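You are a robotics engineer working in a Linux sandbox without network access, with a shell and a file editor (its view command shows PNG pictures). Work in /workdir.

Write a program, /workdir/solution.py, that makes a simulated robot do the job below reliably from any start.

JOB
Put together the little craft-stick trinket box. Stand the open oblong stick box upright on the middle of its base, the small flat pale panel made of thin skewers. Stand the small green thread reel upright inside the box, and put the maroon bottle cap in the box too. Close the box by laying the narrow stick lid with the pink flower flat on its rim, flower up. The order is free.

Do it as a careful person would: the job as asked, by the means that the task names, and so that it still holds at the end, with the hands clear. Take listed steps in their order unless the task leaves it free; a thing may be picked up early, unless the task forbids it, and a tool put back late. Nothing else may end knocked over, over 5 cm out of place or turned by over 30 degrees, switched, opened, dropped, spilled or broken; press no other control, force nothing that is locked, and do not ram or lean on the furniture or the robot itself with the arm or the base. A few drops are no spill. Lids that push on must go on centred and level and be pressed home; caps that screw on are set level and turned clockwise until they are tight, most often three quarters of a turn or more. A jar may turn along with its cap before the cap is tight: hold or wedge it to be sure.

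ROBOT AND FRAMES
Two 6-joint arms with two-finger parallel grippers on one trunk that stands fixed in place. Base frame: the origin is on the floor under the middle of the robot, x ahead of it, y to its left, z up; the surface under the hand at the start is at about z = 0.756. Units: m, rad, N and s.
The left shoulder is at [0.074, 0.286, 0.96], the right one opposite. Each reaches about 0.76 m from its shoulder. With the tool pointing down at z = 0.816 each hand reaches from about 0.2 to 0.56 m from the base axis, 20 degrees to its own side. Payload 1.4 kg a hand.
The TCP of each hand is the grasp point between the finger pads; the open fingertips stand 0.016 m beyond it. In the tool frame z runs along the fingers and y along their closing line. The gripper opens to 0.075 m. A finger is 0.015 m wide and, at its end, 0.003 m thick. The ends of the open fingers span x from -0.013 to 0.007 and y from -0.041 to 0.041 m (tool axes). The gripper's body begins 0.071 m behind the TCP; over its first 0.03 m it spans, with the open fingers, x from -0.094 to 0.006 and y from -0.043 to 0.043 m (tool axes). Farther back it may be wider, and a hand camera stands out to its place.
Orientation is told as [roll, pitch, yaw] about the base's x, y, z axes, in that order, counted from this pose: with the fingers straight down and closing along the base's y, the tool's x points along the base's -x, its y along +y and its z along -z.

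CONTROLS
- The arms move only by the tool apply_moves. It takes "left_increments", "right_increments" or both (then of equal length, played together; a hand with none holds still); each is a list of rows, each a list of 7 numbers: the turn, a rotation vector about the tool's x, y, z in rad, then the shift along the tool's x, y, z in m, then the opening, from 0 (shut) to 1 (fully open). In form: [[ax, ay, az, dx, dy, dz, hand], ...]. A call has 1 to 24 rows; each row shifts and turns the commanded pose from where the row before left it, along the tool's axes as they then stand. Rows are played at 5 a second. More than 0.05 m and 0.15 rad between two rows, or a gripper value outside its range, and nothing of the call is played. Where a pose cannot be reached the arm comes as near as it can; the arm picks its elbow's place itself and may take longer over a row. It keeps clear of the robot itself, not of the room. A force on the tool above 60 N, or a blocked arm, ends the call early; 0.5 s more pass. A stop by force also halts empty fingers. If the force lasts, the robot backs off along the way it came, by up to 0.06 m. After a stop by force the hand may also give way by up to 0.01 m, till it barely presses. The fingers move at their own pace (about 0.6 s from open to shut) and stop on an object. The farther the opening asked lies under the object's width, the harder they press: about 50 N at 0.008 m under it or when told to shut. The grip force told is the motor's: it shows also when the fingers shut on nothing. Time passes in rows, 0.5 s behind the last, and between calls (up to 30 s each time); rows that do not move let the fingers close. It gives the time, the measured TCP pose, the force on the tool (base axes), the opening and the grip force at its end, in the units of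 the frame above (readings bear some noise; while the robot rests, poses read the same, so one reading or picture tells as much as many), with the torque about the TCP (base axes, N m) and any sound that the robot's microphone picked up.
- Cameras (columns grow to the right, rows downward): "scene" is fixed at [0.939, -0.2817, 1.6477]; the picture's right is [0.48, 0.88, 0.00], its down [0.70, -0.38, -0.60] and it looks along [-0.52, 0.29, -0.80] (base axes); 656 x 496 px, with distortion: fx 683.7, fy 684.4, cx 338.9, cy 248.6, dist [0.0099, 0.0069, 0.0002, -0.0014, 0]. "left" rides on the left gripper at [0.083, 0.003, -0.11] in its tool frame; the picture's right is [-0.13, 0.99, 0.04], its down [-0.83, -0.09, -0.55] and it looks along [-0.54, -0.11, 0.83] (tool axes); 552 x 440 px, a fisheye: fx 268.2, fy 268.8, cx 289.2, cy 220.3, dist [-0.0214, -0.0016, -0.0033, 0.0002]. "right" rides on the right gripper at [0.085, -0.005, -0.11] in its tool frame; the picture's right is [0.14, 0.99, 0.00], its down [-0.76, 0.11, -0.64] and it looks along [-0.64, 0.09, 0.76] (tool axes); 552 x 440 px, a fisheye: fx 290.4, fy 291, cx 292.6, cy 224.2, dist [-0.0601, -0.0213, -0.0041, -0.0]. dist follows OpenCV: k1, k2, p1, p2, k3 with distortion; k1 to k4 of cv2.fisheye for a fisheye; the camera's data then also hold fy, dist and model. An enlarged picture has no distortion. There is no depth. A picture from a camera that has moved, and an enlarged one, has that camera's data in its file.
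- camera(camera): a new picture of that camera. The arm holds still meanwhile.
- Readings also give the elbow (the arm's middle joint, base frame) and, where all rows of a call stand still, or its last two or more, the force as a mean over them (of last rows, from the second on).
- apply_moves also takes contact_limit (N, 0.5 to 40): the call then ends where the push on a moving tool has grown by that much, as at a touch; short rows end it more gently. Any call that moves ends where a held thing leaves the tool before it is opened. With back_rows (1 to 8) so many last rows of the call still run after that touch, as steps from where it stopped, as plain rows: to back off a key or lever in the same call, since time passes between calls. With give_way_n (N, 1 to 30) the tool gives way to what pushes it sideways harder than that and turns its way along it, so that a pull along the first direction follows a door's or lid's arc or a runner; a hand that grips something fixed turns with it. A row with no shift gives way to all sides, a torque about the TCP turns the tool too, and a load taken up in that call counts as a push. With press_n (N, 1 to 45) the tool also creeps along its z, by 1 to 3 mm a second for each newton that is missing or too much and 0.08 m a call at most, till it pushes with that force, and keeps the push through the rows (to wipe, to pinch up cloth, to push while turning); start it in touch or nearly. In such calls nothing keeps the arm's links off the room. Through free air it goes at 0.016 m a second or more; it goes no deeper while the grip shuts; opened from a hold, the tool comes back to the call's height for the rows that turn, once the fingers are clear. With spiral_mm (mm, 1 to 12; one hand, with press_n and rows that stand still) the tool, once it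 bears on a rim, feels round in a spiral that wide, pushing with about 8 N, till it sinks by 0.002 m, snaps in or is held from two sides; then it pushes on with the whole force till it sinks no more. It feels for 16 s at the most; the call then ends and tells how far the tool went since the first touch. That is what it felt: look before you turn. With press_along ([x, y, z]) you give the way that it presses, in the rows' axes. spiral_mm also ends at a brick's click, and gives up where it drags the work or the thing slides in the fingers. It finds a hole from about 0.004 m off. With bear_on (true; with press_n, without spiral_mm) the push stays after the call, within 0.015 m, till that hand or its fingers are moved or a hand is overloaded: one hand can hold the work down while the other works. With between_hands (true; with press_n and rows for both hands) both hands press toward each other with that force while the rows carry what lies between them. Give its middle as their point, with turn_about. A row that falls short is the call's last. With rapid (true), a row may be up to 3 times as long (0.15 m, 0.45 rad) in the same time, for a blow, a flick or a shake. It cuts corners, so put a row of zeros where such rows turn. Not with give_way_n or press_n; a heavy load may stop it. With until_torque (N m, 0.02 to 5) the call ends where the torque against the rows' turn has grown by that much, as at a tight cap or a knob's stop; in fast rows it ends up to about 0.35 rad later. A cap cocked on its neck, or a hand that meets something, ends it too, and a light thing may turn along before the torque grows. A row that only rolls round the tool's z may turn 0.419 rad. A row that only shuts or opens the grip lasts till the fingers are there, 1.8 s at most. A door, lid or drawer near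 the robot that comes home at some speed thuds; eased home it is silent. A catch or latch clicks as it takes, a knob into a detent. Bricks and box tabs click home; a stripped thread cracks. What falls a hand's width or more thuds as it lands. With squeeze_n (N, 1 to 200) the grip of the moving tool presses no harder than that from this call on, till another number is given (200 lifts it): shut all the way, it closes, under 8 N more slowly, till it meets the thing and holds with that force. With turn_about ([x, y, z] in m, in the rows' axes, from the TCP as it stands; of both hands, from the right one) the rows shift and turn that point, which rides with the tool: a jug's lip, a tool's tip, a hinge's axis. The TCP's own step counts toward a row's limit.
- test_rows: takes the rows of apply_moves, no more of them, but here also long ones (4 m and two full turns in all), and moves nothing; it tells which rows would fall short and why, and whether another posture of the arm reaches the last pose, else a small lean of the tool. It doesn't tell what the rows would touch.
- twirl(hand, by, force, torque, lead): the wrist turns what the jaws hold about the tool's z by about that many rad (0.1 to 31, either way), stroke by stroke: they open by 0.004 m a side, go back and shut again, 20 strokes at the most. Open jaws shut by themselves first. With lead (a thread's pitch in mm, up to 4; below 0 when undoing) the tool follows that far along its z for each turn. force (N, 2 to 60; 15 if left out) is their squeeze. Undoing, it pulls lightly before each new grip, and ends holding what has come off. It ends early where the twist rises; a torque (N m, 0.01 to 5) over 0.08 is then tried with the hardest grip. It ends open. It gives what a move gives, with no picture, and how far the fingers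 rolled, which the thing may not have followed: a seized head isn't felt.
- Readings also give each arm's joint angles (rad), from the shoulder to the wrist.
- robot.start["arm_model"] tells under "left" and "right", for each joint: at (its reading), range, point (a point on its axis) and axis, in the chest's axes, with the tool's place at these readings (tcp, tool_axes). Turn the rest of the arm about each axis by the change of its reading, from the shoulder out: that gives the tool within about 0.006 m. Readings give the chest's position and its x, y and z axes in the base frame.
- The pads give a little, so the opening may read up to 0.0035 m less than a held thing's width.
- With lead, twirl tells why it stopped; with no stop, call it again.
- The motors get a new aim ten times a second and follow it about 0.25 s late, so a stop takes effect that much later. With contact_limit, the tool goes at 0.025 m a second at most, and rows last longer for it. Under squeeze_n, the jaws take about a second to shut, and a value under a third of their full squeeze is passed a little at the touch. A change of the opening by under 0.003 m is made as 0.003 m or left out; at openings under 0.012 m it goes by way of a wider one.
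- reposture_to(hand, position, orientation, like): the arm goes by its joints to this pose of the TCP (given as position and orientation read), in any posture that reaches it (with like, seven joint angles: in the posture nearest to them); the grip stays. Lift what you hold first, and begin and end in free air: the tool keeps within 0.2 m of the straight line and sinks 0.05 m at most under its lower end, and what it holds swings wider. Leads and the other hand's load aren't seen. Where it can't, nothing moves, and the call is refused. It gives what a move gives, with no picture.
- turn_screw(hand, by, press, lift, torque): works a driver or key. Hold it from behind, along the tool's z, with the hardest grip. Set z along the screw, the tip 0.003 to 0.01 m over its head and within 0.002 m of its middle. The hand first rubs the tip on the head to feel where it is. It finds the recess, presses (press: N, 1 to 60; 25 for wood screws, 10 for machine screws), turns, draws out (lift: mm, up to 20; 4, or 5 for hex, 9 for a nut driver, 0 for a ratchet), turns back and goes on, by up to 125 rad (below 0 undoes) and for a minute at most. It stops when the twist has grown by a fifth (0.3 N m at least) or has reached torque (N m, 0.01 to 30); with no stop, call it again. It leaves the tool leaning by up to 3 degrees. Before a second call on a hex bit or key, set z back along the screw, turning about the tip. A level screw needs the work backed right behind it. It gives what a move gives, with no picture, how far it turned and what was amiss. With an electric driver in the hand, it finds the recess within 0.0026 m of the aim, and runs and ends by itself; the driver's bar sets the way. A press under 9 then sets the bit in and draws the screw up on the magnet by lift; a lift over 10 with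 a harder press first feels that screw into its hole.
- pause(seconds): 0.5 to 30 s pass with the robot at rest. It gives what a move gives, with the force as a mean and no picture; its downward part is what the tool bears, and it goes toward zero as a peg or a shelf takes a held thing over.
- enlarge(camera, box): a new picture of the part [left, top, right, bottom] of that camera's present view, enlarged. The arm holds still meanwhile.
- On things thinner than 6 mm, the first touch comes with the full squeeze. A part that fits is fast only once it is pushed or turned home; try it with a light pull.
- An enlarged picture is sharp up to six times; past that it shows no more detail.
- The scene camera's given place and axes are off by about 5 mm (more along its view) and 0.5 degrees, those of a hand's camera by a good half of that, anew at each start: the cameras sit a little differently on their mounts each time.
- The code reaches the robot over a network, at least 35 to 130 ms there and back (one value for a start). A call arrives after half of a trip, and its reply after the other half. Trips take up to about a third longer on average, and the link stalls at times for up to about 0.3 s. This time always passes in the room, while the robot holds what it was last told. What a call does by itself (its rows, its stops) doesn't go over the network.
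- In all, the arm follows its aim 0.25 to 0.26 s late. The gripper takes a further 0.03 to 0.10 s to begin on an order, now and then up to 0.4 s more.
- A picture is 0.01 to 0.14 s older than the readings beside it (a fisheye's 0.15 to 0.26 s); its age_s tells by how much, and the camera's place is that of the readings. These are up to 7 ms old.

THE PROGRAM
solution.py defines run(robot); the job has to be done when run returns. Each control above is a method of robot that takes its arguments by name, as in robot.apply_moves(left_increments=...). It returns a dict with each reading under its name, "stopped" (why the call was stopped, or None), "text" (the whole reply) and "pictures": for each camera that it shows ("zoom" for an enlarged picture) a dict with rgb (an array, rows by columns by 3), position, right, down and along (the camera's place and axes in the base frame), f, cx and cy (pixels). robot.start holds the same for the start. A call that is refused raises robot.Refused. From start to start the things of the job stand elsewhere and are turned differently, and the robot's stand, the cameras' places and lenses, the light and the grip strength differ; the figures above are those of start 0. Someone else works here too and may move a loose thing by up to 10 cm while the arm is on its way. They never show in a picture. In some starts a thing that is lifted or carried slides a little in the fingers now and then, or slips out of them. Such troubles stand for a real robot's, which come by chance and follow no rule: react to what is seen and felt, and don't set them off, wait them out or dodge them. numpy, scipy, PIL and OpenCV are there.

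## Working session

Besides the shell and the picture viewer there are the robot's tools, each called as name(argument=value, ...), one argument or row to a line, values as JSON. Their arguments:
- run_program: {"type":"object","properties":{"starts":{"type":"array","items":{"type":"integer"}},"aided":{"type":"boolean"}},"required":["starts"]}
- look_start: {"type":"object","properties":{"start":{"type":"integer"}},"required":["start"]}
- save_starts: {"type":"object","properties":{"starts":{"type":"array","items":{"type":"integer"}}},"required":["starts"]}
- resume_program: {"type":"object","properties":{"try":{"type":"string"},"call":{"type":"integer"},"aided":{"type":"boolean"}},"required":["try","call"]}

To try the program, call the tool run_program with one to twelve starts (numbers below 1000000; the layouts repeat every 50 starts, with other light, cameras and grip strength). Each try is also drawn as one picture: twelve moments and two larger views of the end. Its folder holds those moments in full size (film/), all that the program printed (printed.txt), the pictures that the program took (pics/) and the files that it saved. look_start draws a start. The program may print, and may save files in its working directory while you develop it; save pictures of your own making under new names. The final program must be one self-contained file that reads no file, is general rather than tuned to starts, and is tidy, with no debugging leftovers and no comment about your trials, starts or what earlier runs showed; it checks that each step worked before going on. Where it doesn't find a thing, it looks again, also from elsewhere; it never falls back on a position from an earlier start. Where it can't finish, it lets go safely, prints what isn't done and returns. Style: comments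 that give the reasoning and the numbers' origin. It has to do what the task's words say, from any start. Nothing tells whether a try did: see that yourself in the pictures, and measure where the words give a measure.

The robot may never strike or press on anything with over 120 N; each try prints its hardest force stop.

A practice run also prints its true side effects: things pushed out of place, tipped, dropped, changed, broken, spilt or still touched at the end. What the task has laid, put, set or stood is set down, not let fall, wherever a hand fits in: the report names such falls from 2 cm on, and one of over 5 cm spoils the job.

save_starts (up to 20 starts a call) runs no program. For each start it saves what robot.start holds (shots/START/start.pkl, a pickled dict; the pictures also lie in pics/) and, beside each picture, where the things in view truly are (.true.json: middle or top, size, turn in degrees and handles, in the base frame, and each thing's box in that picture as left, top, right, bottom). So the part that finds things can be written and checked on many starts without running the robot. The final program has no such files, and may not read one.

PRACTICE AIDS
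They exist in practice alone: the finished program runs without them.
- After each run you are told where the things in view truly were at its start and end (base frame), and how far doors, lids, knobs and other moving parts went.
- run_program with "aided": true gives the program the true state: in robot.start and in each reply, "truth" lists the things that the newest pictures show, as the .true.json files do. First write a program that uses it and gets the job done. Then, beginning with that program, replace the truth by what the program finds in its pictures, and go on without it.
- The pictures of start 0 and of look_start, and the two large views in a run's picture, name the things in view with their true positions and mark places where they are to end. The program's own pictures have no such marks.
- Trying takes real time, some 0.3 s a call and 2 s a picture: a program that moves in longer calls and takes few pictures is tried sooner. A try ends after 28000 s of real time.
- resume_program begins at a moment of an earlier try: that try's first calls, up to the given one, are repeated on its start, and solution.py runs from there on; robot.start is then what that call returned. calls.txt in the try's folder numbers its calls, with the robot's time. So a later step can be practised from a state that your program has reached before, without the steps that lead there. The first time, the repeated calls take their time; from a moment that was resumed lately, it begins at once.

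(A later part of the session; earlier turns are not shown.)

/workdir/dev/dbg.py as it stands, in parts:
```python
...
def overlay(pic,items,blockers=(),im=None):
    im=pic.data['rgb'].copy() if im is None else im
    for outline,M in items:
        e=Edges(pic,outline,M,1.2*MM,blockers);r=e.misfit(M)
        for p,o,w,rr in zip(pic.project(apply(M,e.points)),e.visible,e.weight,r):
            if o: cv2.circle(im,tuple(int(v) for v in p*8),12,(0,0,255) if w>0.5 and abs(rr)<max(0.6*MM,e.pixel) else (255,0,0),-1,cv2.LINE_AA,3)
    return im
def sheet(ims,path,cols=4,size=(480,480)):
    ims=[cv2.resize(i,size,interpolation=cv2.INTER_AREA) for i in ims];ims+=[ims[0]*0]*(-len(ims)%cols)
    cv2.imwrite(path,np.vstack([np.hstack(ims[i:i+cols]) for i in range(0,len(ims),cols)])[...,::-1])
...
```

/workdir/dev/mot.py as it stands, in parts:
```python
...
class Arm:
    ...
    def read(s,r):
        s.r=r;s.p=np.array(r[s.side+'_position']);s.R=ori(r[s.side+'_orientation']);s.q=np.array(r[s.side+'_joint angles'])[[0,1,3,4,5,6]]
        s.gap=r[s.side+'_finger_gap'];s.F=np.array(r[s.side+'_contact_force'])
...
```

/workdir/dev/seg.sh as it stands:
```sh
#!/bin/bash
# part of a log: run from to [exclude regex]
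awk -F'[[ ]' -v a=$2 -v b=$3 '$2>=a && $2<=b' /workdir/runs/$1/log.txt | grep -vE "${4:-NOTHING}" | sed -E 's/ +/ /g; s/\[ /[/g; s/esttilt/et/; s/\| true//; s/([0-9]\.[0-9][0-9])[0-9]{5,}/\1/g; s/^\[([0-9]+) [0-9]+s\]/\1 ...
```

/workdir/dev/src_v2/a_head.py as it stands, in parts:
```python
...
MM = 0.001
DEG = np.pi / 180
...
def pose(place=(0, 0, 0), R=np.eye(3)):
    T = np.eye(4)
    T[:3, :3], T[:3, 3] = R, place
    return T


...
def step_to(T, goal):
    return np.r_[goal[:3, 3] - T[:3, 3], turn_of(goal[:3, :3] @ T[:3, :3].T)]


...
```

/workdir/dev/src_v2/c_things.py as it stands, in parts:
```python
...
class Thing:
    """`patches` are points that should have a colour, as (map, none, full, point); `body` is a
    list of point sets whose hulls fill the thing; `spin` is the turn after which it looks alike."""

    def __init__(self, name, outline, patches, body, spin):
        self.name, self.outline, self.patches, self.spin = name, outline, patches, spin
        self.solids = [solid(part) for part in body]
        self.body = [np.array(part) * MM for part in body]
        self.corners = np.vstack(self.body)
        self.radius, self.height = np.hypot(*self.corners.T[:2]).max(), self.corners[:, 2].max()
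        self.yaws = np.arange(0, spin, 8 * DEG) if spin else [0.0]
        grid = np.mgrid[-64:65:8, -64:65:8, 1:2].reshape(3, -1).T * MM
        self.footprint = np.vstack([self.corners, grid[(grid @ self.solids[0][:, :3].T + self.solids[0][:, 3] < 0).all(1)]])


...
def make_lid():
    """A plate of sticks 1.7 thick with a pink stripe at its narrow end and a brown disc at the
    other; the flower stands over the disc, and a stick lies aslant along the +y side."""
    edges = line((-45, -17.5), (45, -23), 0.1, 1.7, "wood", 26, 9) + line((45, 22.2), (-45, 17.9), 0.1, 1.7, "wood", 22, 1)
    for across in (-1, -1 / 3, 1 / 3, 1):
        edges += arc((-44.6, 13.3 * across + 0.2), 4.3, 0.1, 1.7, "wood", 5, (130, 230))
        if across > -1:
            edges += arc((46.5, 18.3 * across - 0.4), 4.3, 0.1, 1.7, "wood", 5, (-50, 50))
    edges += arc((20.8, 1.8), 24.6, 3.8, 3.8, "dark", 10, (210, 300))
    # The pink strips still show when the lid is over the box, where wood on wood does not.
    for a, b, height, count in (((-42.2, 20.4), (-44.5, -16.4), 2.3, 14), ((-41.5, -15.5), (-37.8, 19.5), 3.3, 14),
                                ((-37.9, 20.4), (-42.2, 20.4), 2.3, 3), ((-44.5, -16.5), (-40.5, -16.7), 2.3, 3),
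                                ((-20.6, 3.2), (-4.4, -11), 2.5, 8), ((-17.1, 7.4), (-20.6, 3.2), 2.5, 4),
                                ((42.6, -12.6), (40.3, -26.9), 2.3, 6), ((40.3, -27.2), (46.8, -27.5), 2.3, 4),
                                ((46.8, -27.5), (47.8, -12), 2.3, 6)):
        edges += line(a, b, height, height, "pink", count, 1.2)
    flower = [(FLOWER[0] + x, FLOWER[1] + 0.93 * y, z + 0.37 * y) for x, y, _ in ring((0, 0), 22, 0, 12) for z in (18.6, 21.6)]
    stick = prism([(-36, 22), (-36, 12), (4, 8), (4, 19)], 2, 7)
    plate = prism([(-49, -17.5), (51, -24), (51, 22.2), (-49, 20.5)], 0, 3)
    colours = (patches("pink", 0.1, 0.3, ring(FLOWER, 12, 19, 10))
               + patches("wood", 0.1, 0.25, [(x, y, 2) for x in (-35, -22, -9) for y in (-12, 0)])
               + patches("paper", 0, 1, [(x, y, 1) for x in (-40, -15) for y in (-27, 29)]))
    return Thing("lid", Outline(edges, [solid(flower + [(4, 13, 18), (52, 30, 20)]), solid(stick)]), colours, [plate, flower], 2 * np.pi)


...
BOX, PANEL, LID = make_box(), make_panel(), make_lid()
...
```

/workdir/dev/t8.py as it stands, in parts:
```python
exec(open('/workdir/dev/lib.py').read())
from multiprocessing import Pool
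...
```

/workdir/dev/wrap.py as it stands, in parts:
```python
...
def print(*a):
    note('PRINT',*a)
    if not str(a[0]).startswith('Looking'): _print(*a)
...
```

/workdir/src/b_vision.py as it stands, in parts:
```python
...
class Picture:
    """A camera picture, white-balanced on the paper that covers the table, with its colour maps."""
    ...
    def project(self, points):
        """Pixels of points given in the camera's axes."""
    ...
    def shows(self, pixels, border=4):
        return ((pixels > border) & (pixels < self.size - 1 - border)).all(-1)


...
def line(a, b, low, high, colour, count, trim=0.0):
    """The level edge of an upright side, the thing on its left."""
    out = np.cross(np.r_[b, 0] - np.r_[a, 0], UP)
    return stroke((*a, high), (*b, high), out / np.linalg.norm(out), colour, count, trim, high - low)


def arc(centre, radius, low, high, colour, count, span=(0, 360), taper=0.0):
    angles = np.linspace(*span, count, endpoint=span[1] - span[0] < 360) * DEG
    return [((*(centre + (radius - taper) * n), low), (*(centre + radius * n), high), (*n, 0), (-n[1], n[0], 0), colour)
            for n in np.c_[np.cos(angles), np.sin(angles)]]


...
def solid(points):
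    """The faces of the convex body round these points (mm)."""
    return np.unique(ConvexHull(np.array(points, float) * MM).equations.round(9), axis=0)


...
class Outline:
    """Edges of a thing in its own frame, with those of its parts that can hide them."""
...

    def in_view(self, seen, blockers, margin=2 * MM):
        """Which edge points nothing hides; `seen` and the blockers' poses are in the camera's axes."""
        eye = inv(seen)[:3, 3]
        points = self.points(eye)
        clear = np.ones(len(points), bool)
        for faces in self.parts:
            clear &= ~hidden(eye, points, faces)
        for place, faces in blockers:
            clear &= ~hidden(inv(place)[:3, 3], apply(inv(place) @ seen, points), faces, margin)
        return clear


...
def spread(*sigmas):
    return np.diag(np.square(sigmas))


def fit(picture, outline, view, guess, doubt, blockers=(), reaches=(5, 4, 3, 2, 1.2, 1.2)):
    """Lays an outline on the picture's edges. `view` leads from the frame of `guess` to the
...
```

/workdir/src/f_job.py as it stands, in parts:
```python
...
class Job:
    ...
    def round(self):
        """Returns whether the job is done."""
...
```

```bash
cd /workdir && ls runs | tail -12; cat dev/lib.py | head -30; cat dev/show.py; grep -n "fit lid" runs/020_start8/log.txt | tail -22 | cut -c1-120; du -sh runs
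```

```text
016_start7
016_start8
017_start12
018_start12
018_start7
018_start8
019_start12
020_start0
020_start3
020_start7
020_start8
021_start0
import glob,pickle,json,time,sys,os
for _f in sorted(glob.glob('/workdir/src/[a-y]_*.py')): exec(compile(open(_f).read(),_f,'exec'))
exec(open('/workdir/dev/dbg.py').read())
import sys,cv2,numpy as np,glob
d=glob.glob(f'/workdir/runs/{sys.argv[1]}*')[0];ims=[cv2.resize(cv2.imread(f'{d}/v{int(n):03d}.jpg'),(496,396),interpolation=cv2.INTER_AREA) for n in sys.argv[2:]]
for im,n in zip(ims,sys.argv[2:]): cv2.putText(im,n,(5,18),0,0.6,(0,255,255),2)
c=min(4,len(ims));ims+=[ims[0]*0]*(-len(ims)%c)
cv2.imwrite('/workdir/dev/a.png',np.vstack([np.hstack(ims[i:i+c]) for i in range(0,len(ims),c)]))
745:[499 396s]   fit lid 0 0.17 [ 1.1 -1.   1.4  0.   0.1 -3.3] #463
746:[500 396s]   fit lid 0 0.23 [ 2.   1.6 -0.3 -0.  -0.  -1.9] #464
747:[501 396s]   fit lid 0 0.35 [ 5.3 -6.6 11.2 -0.   0.1 -7.5] #465
748:[502 396s]   fit lid 0 0.08 [ 2.4  1.6  0.7  0.  -0.  -0.3] #466
749:[502 396s]   fit lid 0.15 0.36 [ 1.3  1.7  2.1 -1.1 -1.6 -1. ] #467
750:[502 396s]   fit lid 0.15 0.18 [ 3.4  1.4  2.3  7.6 -1.2 -4.6] #468
751:[502 396s]   fit lid 0.15 0.23 [-0.6  1.7 -1.4 -1.   4.  -2.6] #469
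752:[502 396s]   fit lid 0.15 0.24 [ 2.1  0.9  0.7  1.8 -3.  -1.9] #470
753:[502 396s]   fit lid 0.15 0.36 [ 0.8 -1.8 -0.4 -7.6  3.5 -4.5] #471
754:[502 396s]   fit lid 0.15 0.08 [ 0.2  1.1 -0.8 -1.9  1.7  1.9] #472
781:[516 396s]   fit lid 0 0.33 [-0.6  4.4 -2.3 -0.  -0.1  0.1] #499
782:[517 396s]   fit lid 0 0.19 [ 1.7  1.8  0.8 -0.   0.  -1.6] #500
783:[518 396s]   fit lid 0 0.17 [ 1.7 -2.3  3.3  0.   0.1 -3.1] #501
784:[519 396s]   fit lid 0 0.24 [ 1.7  3.5  0.6 -0.1 -0.  -1.9] #502
785:[520 396s]   fit lid 0 0.36 [ 5.2 -6.5 11.  -0.   0.1 -7.5] #503
786:[521 396s]   fit lid 0 0.07 [ 1.4  2.4 -0.9 -0.  -0.  -0.2] #504
787:[521 396s]   fit lid 0.15 0.32 [ 1.6  0.8  2.   3.3 -1.7 -1.4] #505
788:[521 396s]   fit lid 0.15 0.22 [ 2.4  1.5  1.1  3.5 -2.  -3. ] #506
789:[521 396s]   fit lid 0.15 0.21 [-0.2  1.1  0.1 -5.3  1.7 -0.9] #507
790:[521 396s]   fit lid 0.15 0.27 [ 2.2  0.7  0.9  1.8 -3.3 -1.9] #508
791:[521 396s]   fit lid 0.15 0.35 [ 3.4 -4.3  3.8 -9.   5.8 -2.7] #509
792:[521 396s]   fit lid 0.15 0.09 [ 0.1  1.1 -0.9 -1.9  1.5  1.9] #510
1.2G	runs
```

```bash
cd /workdir && for s in 8 3 7 0; do echo == $s; grep -nE "at seat|survey lid|survey box|MOVE lid" runs/020_start$s/log.txt | tail -8 | cut -c1-150; done; echo; dev/seg.sh 020_start8 290 330 "miss" 110 | grep -E "fit (lid|box|panel)" | head -50
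```

```text
== 8
250:[173 124s] survey box | true [499.7  84.9 765. ] yaw 5 tilt 0 err [-8.1  6.1  2. ] esttilt 0.0
251:[173 124s] survey lid | true [340.8  -7.8 758. ] yaw -82 tilt 0 err [-2.1  8.4  2. ] esttilt 0.0
365:[244 176s]   at seat [ 0.8  0.3 -0.2 -0.  -0.3 -0.2] | true [515.  88. 779.] yaw 82 tilt 2 err [-0.6  1.2  0.5] esttilt 0.3
377:[265 192s] survey box | true [499.7  85.9 765. ] yaw 5 tilt 0 err [-8.3  6.5  2. ] esttilt 0.0
378:[265 192s] survey lid | true [340.8  -7.8 758. ] yaw -82 tilt 0 err [-2.2  8.4  2. ] esttilt 0.0
398:[275 202s] MOVE lid to box left lean 10 gap 0.056 cost 3.1 [30.4  8.8 25. ]
494:[335 242s]   at seat [-0.9  0.2 -1.9  0.9  0.8  0.2] | true [496.4  90.1 810. ] yaw -175 tilt 1 err [ 0.2 -0.7  1.6] esttilt 1.2
542:[366 255s] survey box | true [499.7  86.9 765. ] yaw 5 tilt 0 err [-8.2  5.3  2. ] esttilt 0.0
== 3
493:[332 240s] survey lid | true [ 484.7 -223.6  765. ] yaw 71 tilt 0 err [-0.6 -1.2 -5. ] esttilt 0.0
562:[375 277s]   at seat [-1.  -2.6  0.4  0.1 -0.  -1. ] | true [486.4  -7.8 771. ] yaw -106 tilt 0 err [-0.7  7.8  7.1] esttilt 0.1
585:[403 291s] survey box | true [486.4  -8.8 772. ] yaw -106 tilt 0 err [ 6. -1. -5.] esttilt 0.0
586:[403 291s] survey lid | true [ 484.7 -223.6  765. ] yaw 71 tilt 0 err [-0.6 -1.2 -5. ] esttilt 0.0
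619:[421 319s] MOVE lid to box right lean 0 gap 0.056 cost 3.4 [29.7  7.7 24. ]
744:[487 368s]   at seat [ 0.   1.1 -5.7 -0.1  0.5  0.4] | true [480.2  -7.4 817. ] yaw -107 tilt 2 err [ 4.7 10.9  9.5] esttilt 0.5
797:[520 382s] survey box | true [486.4  -8.8 772. ] yaw -107 tilt 0 err [ 6.3 -0.9 -5. ] esttilt 0.0
1050:[672 541s] survey box | true [486.4  -8.8 772. ] yaw -107 tilt 0 err [ 6.2 -0.8 -5. ] esttilt 0.0
== 7
1012:[709 589s] survey lid | true [603.8 134.6 751. ] yaw 76 tilt 0 err [-0.5  2.1  9. ] esttilt 0.0
1092:[756 630s]   at seat [ 1.4  0.6  0.9  0.2 -0.2 -0.1] | true [511.7  -6.5 758. ] yaw 46 tilt 1 err [-4.  -0.6  3.3] esttilt 0.3
1113:[783 645s] survey box | true [511.7  -6.5 758. ] yaw 46 tilt 0 err [3.6 1.4 9. ] esttilt 0.0
1114:[783 645s] survey lid | true [603.8 134.6 751. ] yaw 76 tilt 0 err [-0.5  2.1  9. ] esttilt 0.0
1131:[794 658s] MOVE lid to box left lean 30 gap 0.056 cost 2.8 [30.4 15.9 25.4]
1230:[854 705s]   at seat [-0.9  0.4 -1.1 -0.7 -0.9 -0.3] | true [515.8 -10.6 803. ] yaw 47 tilt 1 err [-6.2 -2.   5.4] esttilt 1.1
1251:[880 720s] survey box | true [511.7  -6.5 758. ] yaw 46 tilt 0 err [3.3 1.6 9. ] esttilt 0.0
1252:[880 720s] survey lid | true [515.8 -10.6 803. ] yaw 47 tilt 0 err [-0.6  6.8  7.8] esttilt 0.0
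== 0
1037:[671 541s] survey lid | true [465. -54. 756.] yaw 120 tilt 0 err [ 3.8 -0.2  4. ] esttilt 0.0
1058:[684 553s] MOVE lid to box left lean 30 gap 0.056 cost 3.3 [32.5 15.5 25.4]
1274:[797 611s]   at seat [-0.8  3.3 -3.9  0.   1.2  0.3] | true [564.1 -20.5 808. ] yaw 112 tilt 1 err [-12.6 -10.   12.4] esttilt 1.2
1322:[828 625s] survey box | true [554.6 -15.8 763. ] yaw 112 tilt 0 err [ 5.6 -0.1  4. ] esttilt 0.0
1323:[828 625s] survey lid | true [564.1 -20.5 808. ] yaw 112 tilt 0 err [ 17.8   7.9 -41. ] esttilt 0.0
1324:[828 625s] MOVE lid to box right lean 40 gap 0.056 cost 1006.4 [30.4 18.4 24.8]
1372:[850 625s] survey box | true [554.6 -15.8 763. ] yaw 112 tilt 0 err [ 5.7 -0.1  4. ] esttilt 0.0
1373:[850 625s] survey lid | true [564.1 -20.5 808. ] yaw 112 tilt 0 err [ 17.8   7.9 -41. ] esttilt 0.0

290 fit lid 0 0.84 [-0.1 0.3 -0.1 0. -0. 0. ] #192
292 fit lid 0 0.81 [-0.2 -0.2 -0.1 0. 0. -0.1] #193
294 fit lid 0 0.86 [0.5 0.4 -0.1 -0. -0. 0.1] #194
296 fit lid 0 0.86 [-0.2 -0. -1.1 -0.1 -0.1 0. ] #195
298 fit lid 0 0.81 [0.6 -0.5 1.9 0.1 -0. 0. ] #196
302 fit lid 0 0.72 [-0.1 0.6 0. 0. -0. 0. ] #197
302 fit lid 0.08 0.72 [-0.1 0.6 0. 0. 0. 0. ] #198
305 fit lid 0 0.73 [-0. -0. -0. 0. 0. -0.1] #199
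305 fit lid 0.08 0.74 [-0. -0. -0.1 -0. 0.1 -0.1] #200
307 fit box 0 0.99 [2.5 -0.3 -2.6 -0. 0.5 0.5] #202
309 fit lid 0 0.83 [0.1 -0. 0. -0. -0. 0. ] #203
310 fit box 0 0.84 [0.8 -0.7 -1.1 0. 0.1 -0.1] #204
311 fit lid 0 0.83 [0. -0. 0. -0. -0. 0.] #205
313 fit box 0 0.95 [-2.9 -0.8 -2.7 -0. 0. 0.2] #206
314 fit lid 0 0.87 [-0. -0. -0. -0. -0. 0.] #207
316 fit box 0 0.91 [3.2 -2.2 1.7 -0.1 -0.2 -0.3] #208
317 fit lid 0 0.86 [-0. 0. 0. -0. -0. -0.] #209
319 fit box 0 0.97 [-1. 0.7 0.5 0.1 -0.1 0.1] #210
320 fit lid 0 0.86 [-0. -0. 0. -0. -0. -0.] #211
322 fit box 0 0.98 [0.4 -0. -0.2 0.2 -0. 0. ] #212
323 fit lid 0 0.85 [-0. -0. -0. -0. 0. -0.] #213
325 fit box 0 0.92 [1.1 1.5 0.4 -0.1 -0. 0.1] #214
326 fit lid 0 0.84 [-0. -0. 0. 0. 0. -0.] #215
328 fit box 0 0.95 [-0. 0.9 0.6 0.1 -0.2 0.2] #216
329 fit lid 0 0.84 [-0. -0. 0. 0. 0. 0.] #217
```

```bash
cd /workdir && dev/seg.sh 020_start8 336 366 "miss" 90 | grep -E "fit (lid|box|panel)" | head -50; echo; dev/seg.sh 020_start3 488 520 "miss" 90 | grep -E "fit (lid|box|panel)" | head -24;  echo; dev/seg.sh 020_start0 798 828 "miss" 90 | grep -E "fit (lid|box|panel)" | head -24
```

```text
346 fit lid 0 0.34 [-2.1 6.9 -6.1 -0.1 -0.1 0.1] #223
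347 fit lid 0 0.18 [1.5 1.1 -0.3 -0. 0. -3.4] #224
348 fit lid 0 0.15 [0.9 -0.2 0.5 -0. 0. -3.6] #225
349 fit lid 0 0.24 [1.7 3.9 0.3 -0.1 -0. -1.9] #226
350 fit lid 0 0.09 [0.7 0.1 0.9 0. 0. 0.9] #227
351 fit lid 0 0.06 [1.3 2.1 -0.8 -0. -0. 0. ] #228
351 fit lid 0.15 0.31 [1.6 1. 1.7 3. -1.6 -1.3] #229
351 fit lid 0.15 0.17 [2.5 0.2 2. 7. -2.2 -4.4] #230
351 fit lid 0.15 0.2 [0.8 0.1 2. -6.6 1.6 -0.8] #231
351 fit lid 0.15 0.25 [2.2 0.8 0.8 1.8 -3.2 -1.9] #232
351 fit lid 0.15 0.09 [1.5 -1.2 0.9 3.6 3. 1.6] #233
351 fit lid 0.15 0.09 [1.3 0.8 1.5 -3. 6.8 0.9] #234
352 fit box 0 0.51 [1.6 -6.6 11.6 0.3 0.1 -2.5] #235
352 fit box 0 0.34 [0.8 -2.4 4.2 0. 0.2 -6.9] #236
352 fit box 0 0.5 [2.5 -3.5 5.4 0.2 0.2 -0. ] #237
352 fit box 0 0.22 [2.6 -2.1 4.9 0.1 0. 1.8] #238
353 fit box 0 0.16 [-0.3 -2.2 0.1 0. -0. 0.7] #239
353 fit box 0 0.16 [-0.4 0.1 0.4 -0. 0. -1.5] #240
354 fit box 0 0.04 [-0.8 -0.7 0.4 0. -0. 0.1] #241
354 fit box 0 0.04 [1.6 -2.2 -0.6 0. 0. -0.5] #242
354 fit box 0.15 0.47 [-1.8 0.3 2.5 1.6 -0.1 -2.7] #243
354 fit box 0.15 0.35 [-0. -3.4 5.2 -0.4 1.4 -6.4] #244
354 fit box 0.15 0.49 [0.3 -2.8 4.3 0.2 2.5 1.5] #245
354 fit box 0.15 0.2 [-3.2 -0.7 2.6 0.4 5.1 3. ] #246
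354 fit box 0.15 0.16 [0. -0.8 -0. 0.8 -0.4 0.2] #247
354 fit box 0.15 0.14 [-0.1 -1.2 0.1 -0.4 -0.3 -0.9] #248
354 fit box 0.15 0.04 [-0.5 -1. 0.3 0.5 -0.2 0. ] #249
354 fit box 0.15 0.04 [1.4 -2. -0.5 0.3 0.6 -0.5] #250
355 fit panel 0 0.85 [-0.8 1.1 -1.9 0. 0. -0. ] #251
362 fit lid 0 0.37 [5.3 -6.7 11. -0. 0.1 -7.5] #258
363 fit lid 0 0.19 [2.3 2.7 0.4 -0. -0. -1.9] #259
364 fit lid 0 0.48 [-1.2 1.5 0.8 0. 0. 0.5] #260
365 fit lid 0 0.25 [2. 2.5 0.3 0. 0. -1.4] #261
366 fit lid 0 0.24 [1.7 3.3 0.7 -0.1 -0. -1.9] #262
366 fit lid 0.15 0.42 [2. -2.4 3.4 -0.6 4.5 -5. ] #263
366 fit lid 0.15 0.23 [2.7 1.6 0.1 7.5 -0.3 -4.4] #264
366 fit lid 0.15 0.53 [-2. 0.9 -0.4 -5.4 1.7 1.8] #265
366 fit lid 0.15 0.31 [1.4 -1.1 -1.6 -8.9 5.8 0.2] #266
366 fit lid 0.15 0.26 [2.2 0.8 0.8 1.7 -2.9 -1.9] #267

497 fit lid 0 0.39 [-1.7 0.1 2.4 0.1 -0. -2.5] #390
498 fit lid 0 0.22 [0.2 -0.7 2.7 -0. -0. -2.3] #391
499 fit lid 0 0.17 [3.2 -3. 1.3 0.1 0.1 2.1] #392
500 fit lid 0 0.18 [5. -2.9 3.7 0. 0.2 -0.6] #393
501 fit lid 0 0.1 [-1.4 0.8 -1.9 -0. -0. 1.5] #394
502 fit lid 0 0.14 [-0.9 3. -1.5 -0. -0.1 -0.7] #395
502 fit lid 0.15 0.46 [9.8 -7. 12.8 0.6 14.4 0.8] #396
502 fit lid 0.15 0.28 [-0.7 -0.5 0.2 4.1 3.5 -4.8] #397
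502 fit lid 0.15 0.24 [1.8 -2.4 -1.6 5.7 -3.2 0.7] #398
502 fit lid 0.15 0.21 [1.6 -2.2 -0.4 -2.9 3.1 -2.7] #399
502 fit lid 0.15 0.13 [-0.6 2.6 1. -6.7 1.4 1.3] #400
502 fit lid 0.15 0.18 [1.4 0.8 -0.3 8.2 -2.1 -1.8] #401
503 fit box 0 0.49 [5.4 -6.1 8.4 0.2 0.6 -2.5] #402
503 fit box 0 0.33 [-0.3 2.5 -1.5 -0.1 -0. 4. ] #403
503 fit box 0 0.52 [1.7 -1. 2.2 -0. -0.1 -0.1] #404
503 fit box 0 0.35 [-5.7 1.4 -7.1 -0.1 -0. 6.4] #405
504 fit box 0 0.36 [-16.7 10.1 -24.4 -0.3 -0.8 -2.6] #406
504 fit box 0 0.16 [1.5 1.3 -0.5 0. -0.1 -0.9] #407
505 fit box 0 0.2 [-0.5 0.3 -0.8 -0. -0. 1.1] #408
505 fit box 0 0.12 [0.4 -2.1 0.5 -0. 0. -3.5] #409
505 fit box 0.15 0.54 [-1.5 -1.2 -0.1 -3.7 2.3 1.1] #410
505 fit box 0.15 0.37 [0.6 2.2 -1.8 -0.4 -1.1 4. ] #411
505 fit box 0.15 0.52 [2.8 -1.9 3.6 -0.1 -0.2 -0. ] #412
505 fit box 0.15 0.37 [-2.6 0.4 -6.9 -0.8 -2.9 6.2] #413

808 fit lid 0 0.21 [-3.3 2.9 -7.7 -0.1 -0. -1.1] #642
809 fit lid 0 0.22 [2.3 -1.4 8.1 0.1 0. -1.2] #643
810 fit lid 0 0.25 [1.4 -1.3 -0.3 0. -0. -2.5] #644
811 fit lid 0 0.23 [1.7 -0.6 1.3 -0. -0. -1. ] #645
812 fit lid 0 0.14 [0.3 1. 0.5 0. 0. 2.2] #646
813 fit lid 0 0.23 [-1.3 -0.4 -0.2 -0. 0. -3.5] #647
813 fit lid 0.15 0.31 [-2.2 0.7 -0.1 -6.4 13.2 -1.8] #648
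813 fit lid 0.15 0.3 [-1.5 0.6 1.7 1.2 12.6 -2.2] #649
813 fit lid 0.15 0.29 [0.2 -1.7 -0.1 -1.4 -2.5 -4.4] #650
813 fit lid 0.15 0.3 [1.2 -0.4 1.4 -3.1 -12. -2.4] #651
813 fit lid 0.15 0.15 [-0.8 0.8 -0.4 2.3 -1.5 1. ] #652
813 fit lid 0.15 0.24 [-1.7 1.2 -1.4 1.3 -6. -3.1] #653
814 fit box 0 0.63 [0.1 -1. -2.4 -0.2 -0. 0.4] #654
814 fit box 0 0.35 [-3.5 4.1 -9.6 -0.1 -0.1 -6.1] #655
814 fit box 0 0.63 [-3.5 2.4 -8.6 -0.2 -0.1 -0.1] #656
814 fit box 0 0.18 [-3.5 3. -8.7 -0.1 -0.2 -4.7] #657
815 fit box 0 0.18 [0.2 2.9 -0.3 0. -0. 2.8] #658
815 fit box 0 0.18 [-7.1 7.3 -0.4 -0. -0. -4.1] #659
816 fit box 0 0.02 [-0.5 -1.5 -0. -0. 0. -1.9] #660
816 fit box 0 0.04 [0.1 -1.8 -0.3 -0. 0. -1.8] #661
816 fit box 0.15 0.66 [-2.3 -1.8 -5.3 -5. 0.3 1.5] #662
816 fit box 0.15 0.36 [5.9 0.8 -3. -1.7 -7.4 -4.7] #663
816 fit box 0.15 0.64 [-2.4 1.5 -6.8 -0.7 -0.5 0.1] #664
816 fit box 0.15 0.37 [6.9 3.5 -4. 1.6 -9.3 -6. ] #665
```

```bash
cd /workdir && python - <<'E'
import cv2,numpy as np
L=[('020_start8',223),('020_start8',237),('020_start3',390),('020_start3',404),('020_start0',642),('020_start0',654)]
ims=[cv2.resize(cv2.imread(f'runs/{r}/v{n:03d}.jpg'),(600,600)) for r,n in L]
cv2.imwrite('dev/a.png',np.vstack([np.hstack(ims[0::2]),np.hstack(ims[1::2])]))
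E
```

```text
(no output)
```

View /workdir/dev/a.png

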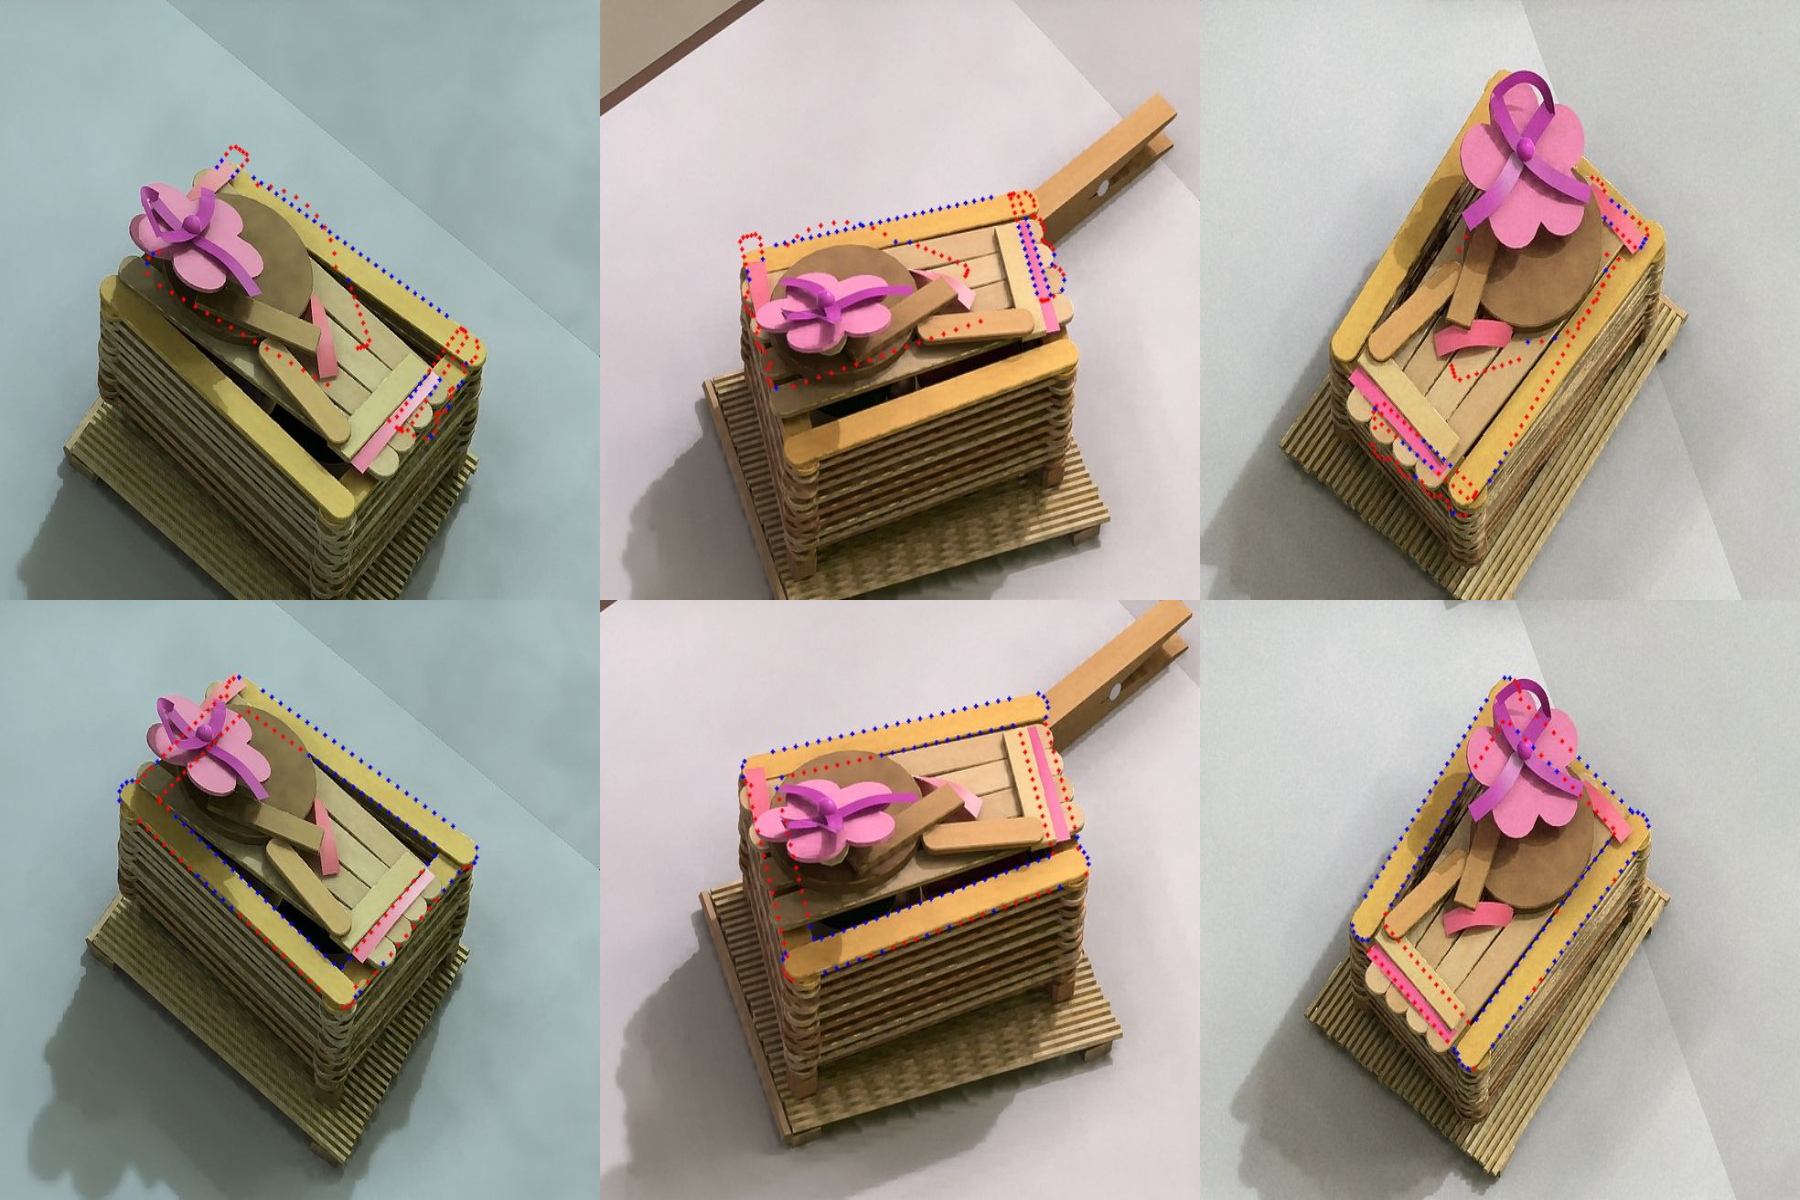

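```bash
cd /workdir && ls runs/020_start8/pics | sed -n '1,6p'; ls runs/020_start8/pics | wc -l; ls runs/020_start8/pics | grep -c png; ls runs/020_start8/pics | grep scene | grep png | tr '\n' ' '; cat runs/020_start8/pics/$(ls runs/020_start8/pics | grep zoom | grep json | head -1) | head -c 900; echo; sed -n 344,350p runs/020_start8/calls.txt | cut -c1-150
```

```text
000_left.json
000_left.png
000_right.json
000_right.png
000_scene.json
000_scene.png
708
354
000_scene.png 004_scene.png 074_scene.png 182_scene.png 281_scene.png 375_scene.png 533_scene.png {"position": [0.8642, -0.4097, 1.5909], "right": [0.6995, 0.7146, 0.0], "down": [0.5336, -0.5223, -0.6651], "along": [-0.4753, 0.4653, -0.7467], "f": 3964.3, "cx": 617.2, "cy": 34.6, "age_s": 0.086}
344 254.7 s apply_moves
345 254.8 s camera
346 256.0 s enlarge
347 256.1 s enlarge
348 256.2 s enlarge
349 256.3 s enlarge
350 256.4 s enlarge
```

```bash
cd /workdir && python - <<'E'
import re
p='src/c_things.py';s=open(p).read()
s=s.replace('''    list of point sets whose hulls fill the thing; `spin` is the turn after which it looks alike."""

    def __init__(self, name, outline, patches, body, spin):
        self.name, self.outline, self.patches, self.spin = name, outline, patches, spin
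''','''    list of point sets whose hulls fill the thing; `spin` is the turn after which it looks alike;
    `marks` is the part of the outline that needs no paper behind it."""

    def __init__(self, name, outline, patches, body, spin, marks=None):
        self.name, self.outline, self.patches, self.spin, self.marks = name, outline, patches, spin, marks or outline
''')
s=s.replace('''    edges += arc((20.8, 1.8), 24.6, 3.8, 3.8, "dark", 10, (210, 300))
    # The pink strips still show when the lid is over the box, where wood on wood does not.
''','''    marks = arc((20.8, 1.8), 24.6, 3.8, 3.8, "dark", 16, (210, 300))
''')
s=s.replace('''        edges += line(a, b, height, height, "pink", count, 1.2)''','''        marks += line(a, b, height, height, "pink", count, 1.2)''')
s=s.replace('''    return Thing("lid", Outline(edges, [solid(flower + [(4, 13, 18), (52, 30, 20)]), solid(stick)]), colours, [plate, flower], 2 * np.pi)''','''    parts = [solid(flower + [(4, 13, 18), (52, 30, 20)]), solid(stick)]
    return Thing("lid", Outline(edges + marks, parts), colours, [plate, flower], 2 * np.pi, Outline(marks, parts))''')
open(p,'w').write(s)
E
cat > dev/replay.py <<'E'
exec(open('/workdir/dev/lib.py').read())
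def load(path):
    d=json.load(open(path[:-4]+'.json'));d['rgb']=cv2.imread(path)[...,::-1].copy();return d
def index(run):
    return {(round(j['f'],1),round(j['cx'],1),round(j['cy'],1),tuple(np.round(j['position'],4))):f[:-5]+'.png' for f in sorted(glob.glob(f'/workdir/runs/{run}/pics/*.json')) for j in [json.load(open(f))] if 'f' in j}
def fits(run):
    """n -> record with picture loader"""
    F=pickle.load(open(f'/workdir/runs/{run}/fits.pkl','rb'));files=sorted(glob.glob(f'/workdir/runs/{run}/pics/*_zoom.json'),key=lambda f:int(os.path.basename(f).split('_')[0]))
    calls=sorted({r['data']['call'] for r in F.values()});J=[json.load(open(f)) for f in files];k=0;m={}
    for c in calls:
        d=next(r['data'] for r in F.values() if r['data']['call']==c)
        while abs(J[k]['cx']-d['cx'])>.2 or abs(J[k]['cy']-d['cy'])>.2 or np.abs(np.subtract(J[k]['position'],d['position'])).max()>2e-4: k+=1
        m[c]=files[k][:-5]+'.png';k+=1
    for r in F.values(): r['path']=m[r['data']['call']]
    return F
class FakeScene:
    def __init__(s,run,n):
        fs=sorted(glob.glob(f'/workdir/runs/{run}/pics/*.png'),key=lambda f:int(os.path.basename(f).split('_')[0]))
        i=fs.index(f'/workdir/runs/{run}/pics/{n:03d}_scene.png');s.w=Picture(load(fs[i]));s.z=[]
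        for f in fs[i+1:]:
            d=load(f)
            if 'zoom' not in f or np.linalg.norm(d['position']-s.w.pose[:3,3])>.01: break
            s.z.append(Picture(d))
    def whole(s): return s.w
    def close_up(s,points,margin):
        return min(s.z,key=lambda p:-p.shows(p.project(points),10).mean()*1000+np.linalg.norm(p.project(points).mean(0)-p.size/2))
E
cat > dev/t12.py <<'E'
exec(open('/workdir/dev/replay.py').read())
ims=[]
for run in sys.argv[1:]:
    F=fits(run);seen=set();out=[]
    for n,r in F.items():
        name,view,guess,doubt,place=r['trial']
        if name!='lid' or r['data']['cam']=='scene' or np.linalg.norm(guess[:3,3])>0.2 or r['path'] in seen: continue
        seen.add(r['path']);pic=Picture(load(r['path']))
        loose=spread(4*MM,1.5*MM,4*MM,2*DEG,5*DEG,2*DEG)
        a,_,sa=fit(pic,LID.outline,view,guess,loose,r['blockers']);b,C,sb=fit(pic,LID.marks,view,guess,loose,r['blockers'])
        if len(seen)%3==1:
            print(run[-2:],n,f'{sa:.2f} {sb:.2f}',a[:3,3]/MM,b[:3,3]/MM,step_to(a,b)[3:]/DEG,np.sqrt(np.diag(C))/np.repeat([MM,DEG],3))
            ims.append(overlay(pic,[(LID.marks,view@b)],r['blockers']))
sheet(ims[::max(1,len(ims)//12)][:12],'/workdir/dev/a.png',size=(440,440))
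E
python dev/t12.py 020_start8 020_start3 020_start7 020_start0
```

```text
t8 197 0.70 0.82 [12.8 31.  22.1] [13.3 31.  21.7] [ 0.3 -0.4  0.4] [0.3 0.1 0.6 0.9 0.7 0.4]
t8 205 0.83 0.84 [12.9 31.  22.1] [13.2 31.  21.9] [ 0.2 -0.1  0.2] [0.3 0.1 0.6 0.9 0.7 0.4]
t8 211 0.83 0.84 [12.8 31.  22.2] [13.2 31.  21.9] [ 0.2 -0.2  0.3] [0.3 0.1 0.6 0.9 0.7 0.4]
t8 217 0.82 0.82 [12.8 31.  22.2] [13.4 31.  21.8] [ 0.2 -0.4  0.5] [0.3 0.1 0.6 0.9 0.7 0.4]
t3 339 0.79 0.86 [-11.6 -26.4  21.4] [-11.4 -26.3  21.3] [ 0.1 -0.4  0.1] [1.  0.5 1.  0.7 1.  0.7]
t3 353 0.74 0.87 [-11.1 -27.   20.6] [-11.6 -27.1  21.1] [0.3 0.1 0.5] [1.1 0.5 1.1 0.8 1.1 0.7]
t3 367 0.72 0.87 [-11.3 -27.3  20.7] [-13.  -27.6  22.1] [0.7 1.  0.8] [1.3 0.5 1.2 0.7 1.2 0.8]
t3 376 0.72 0.83 [-11.3 -27.1  20.7] [-12.6 -27.4  21.8] [0.5 0.4 0.5] [1.5 0.6 1.4 0.7 1.2 0.7]
t3 385 0.73 0.88 [-11.1 -27.   20.4] [-11.4 -27.   20.7] [0.2 0.2 0.4] [1.1 0.5 1.1 0.7 1.  0.7]
t7 297 0.55 0.54 [-4.1 -0.3 21.3] [-1.6 -0.5 20.2] [-1.1  2.2 -0.2] [1.  0.7 1.5 1.3 0.6 0.7]
t7 312 0.05 0.09 [-0.  -0.7 40. ] [ 0.6  0.2 40.6] [ 0.3 -1.1  0.1] [2.  0.9 3.4 1.9 3.1 1.9]
t7 330 0.57 0.54 [-4.2 -0.7 20.6] [-3.7 -0.9 19.7] [-0.3 -0.2  0.1] [0.8 0.7 1.  1.3 0.5 0.7]
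t7 339 0.48 0.58 [-4.3 -0.7 20.7] [-2.6 -1.4 18.8] [-0.5  0.9  0.1] [0.7 0.7 1.  1.3 0.6 0.6]
t7 384 0.78 0.74 [  2.2 -30.6  28.9] [  3.  -30.6  28.6] [ 0.2 -0.6 -0.2] [1.4 1.2 2.1 1.7 0.9 1.3]
t7 389 0.86 0.77 [  2.2 -30.6  28.9] [  2.6 -30.6  28.7] [ 0.3 -0.3  0. ] [1.4 1.2 2.1 1.7 1.  1.3]
t7 392 0.85 0.77 [  2.2 -30.5  28.8] [  2.4 -30.6  28.8] [ 0.3 -0.2  0.1] [1.3 1.2 2.1 1.6 1.  1.3]
t7 395 0.84 0.74 [  2.5 -30.4  28.5] [  2.7 -30.6  28.7] [ 0.3 -0.2 -0.1] [1.4 1.2 2.2 1.7 1.  1.3]
t7 611 0.58 0.73 [ -0.9 -30.2  31.3] [ -0.3 -30.3  31.3] [-0.  -0.9 -0.3] [1.3 1.2 2.1 1.6 1.  1.2]
t7 620 0.21 0.21 [  8.8 -30.1  31.2] [  8.9 -30.3  30.4] [ 0.2 -0.7  0.1] [1.9 1.5 3.4 1.9 2.3 1.8]
t7 628 0.80 0.77 [ -0.8 -30.1  31.1] [ -0.3 -30.3  31.3] [ 0.4 -0.5 -0.3] [1.3 1.2 2.2 1.7 1.  1.2]
t7 635 0.70 0.74 [ -0.6 -30.   30.7] [ -0.  -30.2  31.1] [ 0.7 -0.3 -0.4] [1.4 1.2 2.2 1.7 1.1 1.2]
t7 644 0.67 0.73 [ -1.  -29.9  30.4] [ -0.4 -30.1  31.2] [ 1.2  0.5 -0.3] [1.4 1.2 2.2 1.7 1.  1.3]
t0 241 0.74 0.81 [ -1.  -30.2  29.6] [ -0.7 -30.6  30.1] [ 0.4 -1.   0.1] [1.4 1.1 2.3 1.3 0.9 1. ]
t0 306 0.63 0.64 [  8.5 -31.6  24.3] [  7.7 -31.9  24. ] [-1.1 -2.1  0.6] [0.9 1.  2.1 0.9 0.8 0.6]
t0 331 0.17 0.24 [ 12.4 -33.4  37.7] [ 11.1 -33.4  35.5] [ 1.6 -4.7 -1.5] [1.2 1.1 2.6 1.8 3.8 1.4]
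t0 343 0.62 0.66 [  8.5 -31.5  24.3] [  7.6 -32.   24.3] [-0.9 -1.7  0.5] [0.9 1.  2.2 0.9 0.9 0.7]
t0 352 0.63 0.66 [  7.  -31.5  22.9] [  7.5 -31.8  23.5] [-2.6  4.6  2. ] [0.8 1.  2.1 0.9 0.8 0.6]
t0 361 0.67 0.71 [  6.8 -31.6  22.9] [  7.3 -31.5  23. ] [-0.6  2.   0.6] [0.9 1.1 2.2 1.6 1.6 1.2]
t0 370 0.58 0.71 [  6.6 -32.1  24.6] [  6.2 -31.9  23.4] [-0.3 -1.4  0.3] [0.8 1.  2.1 1.1 0.9 0.7]
t0 379 0.61 0.73 [  6.9 -32.   24.5] [  6.3 -32.1  23.9] [-0.6 -1.   0.5] [0.8 0.9 1.9 1.  0.9 0.6]
t0 388 0.64 0.59 [  7.8 -31.3  24.1] [  6.5 -31.3  22.1] [ 0.7 -4.8 -0.4] [0.8 1.  2.2 1.7 2.  1. ]
t0 397 0.69 0.69 [  7.1 -31.5  24.3] [  7.  -31.7  24.4] [0.1 1.3 1. ] [1.  1.  2.  1.1 1.1 0.6]
t0 406 0.60 0.72 [  6.4 -31.9  24.3] [  6.9 -31.5  23.6] [0.2 0.1 0.2] [1.  1.  1.8 0.7 0.9 0.5]
t0 415 0.69 0.67 [  7.1 -31.4  24.4] [  5.5 -32.3  24.3] [-1.5 -0.4  1.7] [0.8 0.8 1.6 0.8 0.9 0.6]
t0 424 0.62 0.67 [  7.8 -30.8  22.8] [  6.5 -31.5  23. ] [-1.3  2.8  2. ] [1.  1.1 2.  0.8 1.  0.5]
t0 433 0.55 0.67 [  5.5 -31.7  21.7] [  6.9 -31.1  21.9] [ 1.9  0.9 -0.5] [1.1 1.1 2.  0.8 1.  0.5]
t0 442 0.61 0.70 [  5.8 -32.2  23.9] [  6.9 -31.1  22. ] [-0.1  0.5  0.2] [1.1 1.1 2.  0.8 1.  0.5]
t0 451 0.63 0.70 [  7.1 -31.3  23.4] [  6.9 -31.1  22.1] [-1.1  0.7  1.5] [1.1 1.1 2.  0.8 1.  0.5]
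t0 460 0.58 0.70 [  6.2 -31.7  22.9] [  7.1 -31.   22. ] [ 0.4 -0.2  0. ] [1.1 1.1 2.  0.8 1.  0.5]
t0 469 0.67 0.67 [  5.6 -32.4  24.2] [  6.2 -31.9  23.6] [ 0.5 -0.1  0.3] [0.9 0.9 1.7 0.8 0.9 0.6]
t0 478 0.63 0.65 [  5.8 -32.   23.8] [  6.1 -31.9  23.7] [ 0.4 -0.3  0.1] [0.7 0.7 1.4 0.7 1.  0.5]
t0 486 0.77 0.59 [  5.5 -32.2  24.3] [  5.2 -32.3  23.9] [-0.5  1.4  0.5] [0.8 0.7 1.3 0.9 1.2 0.5]
t0 491 0.72 0.58 [  5.4 -32.3  24.4] [  5.4 -32.1  23.7] [-0.4  1.3  0.4] [1.2 1.1 1.8 0.8 1.2 0.5]
t0 497 0.75 0.67 [  5.8 -32.3  23.9] [  5.8 -32.3  24. ] [ 0.2 -0.   0.1] [0.8 0.7 1.4 0.7 0.9 0.5]
t0 503 0.78 0.55 [  5.9 -32.3  23.9] [  4.8 -32.6  23.4] [-0.1 -0.6  0.1] [0.9 0.9 1.9 1.7 2.4 1. ]
t0 544 0.79 0.69 [-11.2 -25.9  31.7] [-10.3 -26.1  31.9] [ 0.7 -0.9 -0.5] [1.6 1.2 2.3 1.4 1.1 1.3]
t0 553 0.16 0.05 [-20.1 -25.8  26.4] [-20.6 -26.5  25.2] [ 0.3 -0.9 -0.5] [2.6 1.1 2.4 1.7 4.6 2. ]
t0 562 0.15 0.03 [-10.9 -25.8  47.6] [-10.8 -25.9  50.3] [-0.7 -1.4 -0.8] [2.9 1.3 2.8 1.9 3.6 1.9]
t0 568 0.53 0.62 [-11.7 -26.1  32.5] [-11.1 -26.3  32.6] [ 0.5 -0.7  0. ] [1.8 1.2 2.4 1.8 1.1 1.5]
t0 577 0.57 0.58 [-11.2 -25.9  31.9] [-11.  -26.4  32.5] [ 0.5 -0.9  0.3] [1.8 1.2 2.4 1.8 1.1 1.5]
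t0 586 0.58 0.58 [-11.9 -26.3  31.3] [-11.5 -26.4  31.5] [ 0.3 -0.6  0.2] [1.8 1.2 2.3 1.8 1.2 1.5]
t0 595 0.61 0.52 [ -8.7 -25.1  29.2] [ -8.4 -25.4  29.2] [ 0.  -2.3  0.1] [1.8 1.2 2.4 1.9 2.  1.8]
t0 604 0.59 0.54 [ -8.9 -25.   28.4] [ -8.9 -25.5  28.7] [ 0.  -1.8  0.3] [1.8 1.2 2.3 1.9 2.  1.8]
t0 613 0.56 0.52 [ -8.6 -25.4  28.9] [ -7.9 -25.8  29. ] [-0.1 -2.4 -0.6] [1.8 1.2 2.4 1.9 2.2 1.8]
t0 622 0.56 0.50 [ -7.6 -24.7  27.9] [ -7.3 -26.   29.1] [-0.4 -2.1 -1.1] [1.7 1.2 2.3 1.9 1.7 1.8]
t0 631 0.47 0.56 [ -9.  -25.7  28.8] [ -7.1 -26.3  28.2] [ 0.3 -0.9 -0.3] [2.1 1.2 2.4 1.8 1.3 1.6]
t0 640 0.61 0.56 [ -7.  -23.8  25.4] [ -7.6 -24.8  26.4] [-0.2 -1.5  0.3] [1.7 1.2 2.3 1.8 2.  1.8]
```

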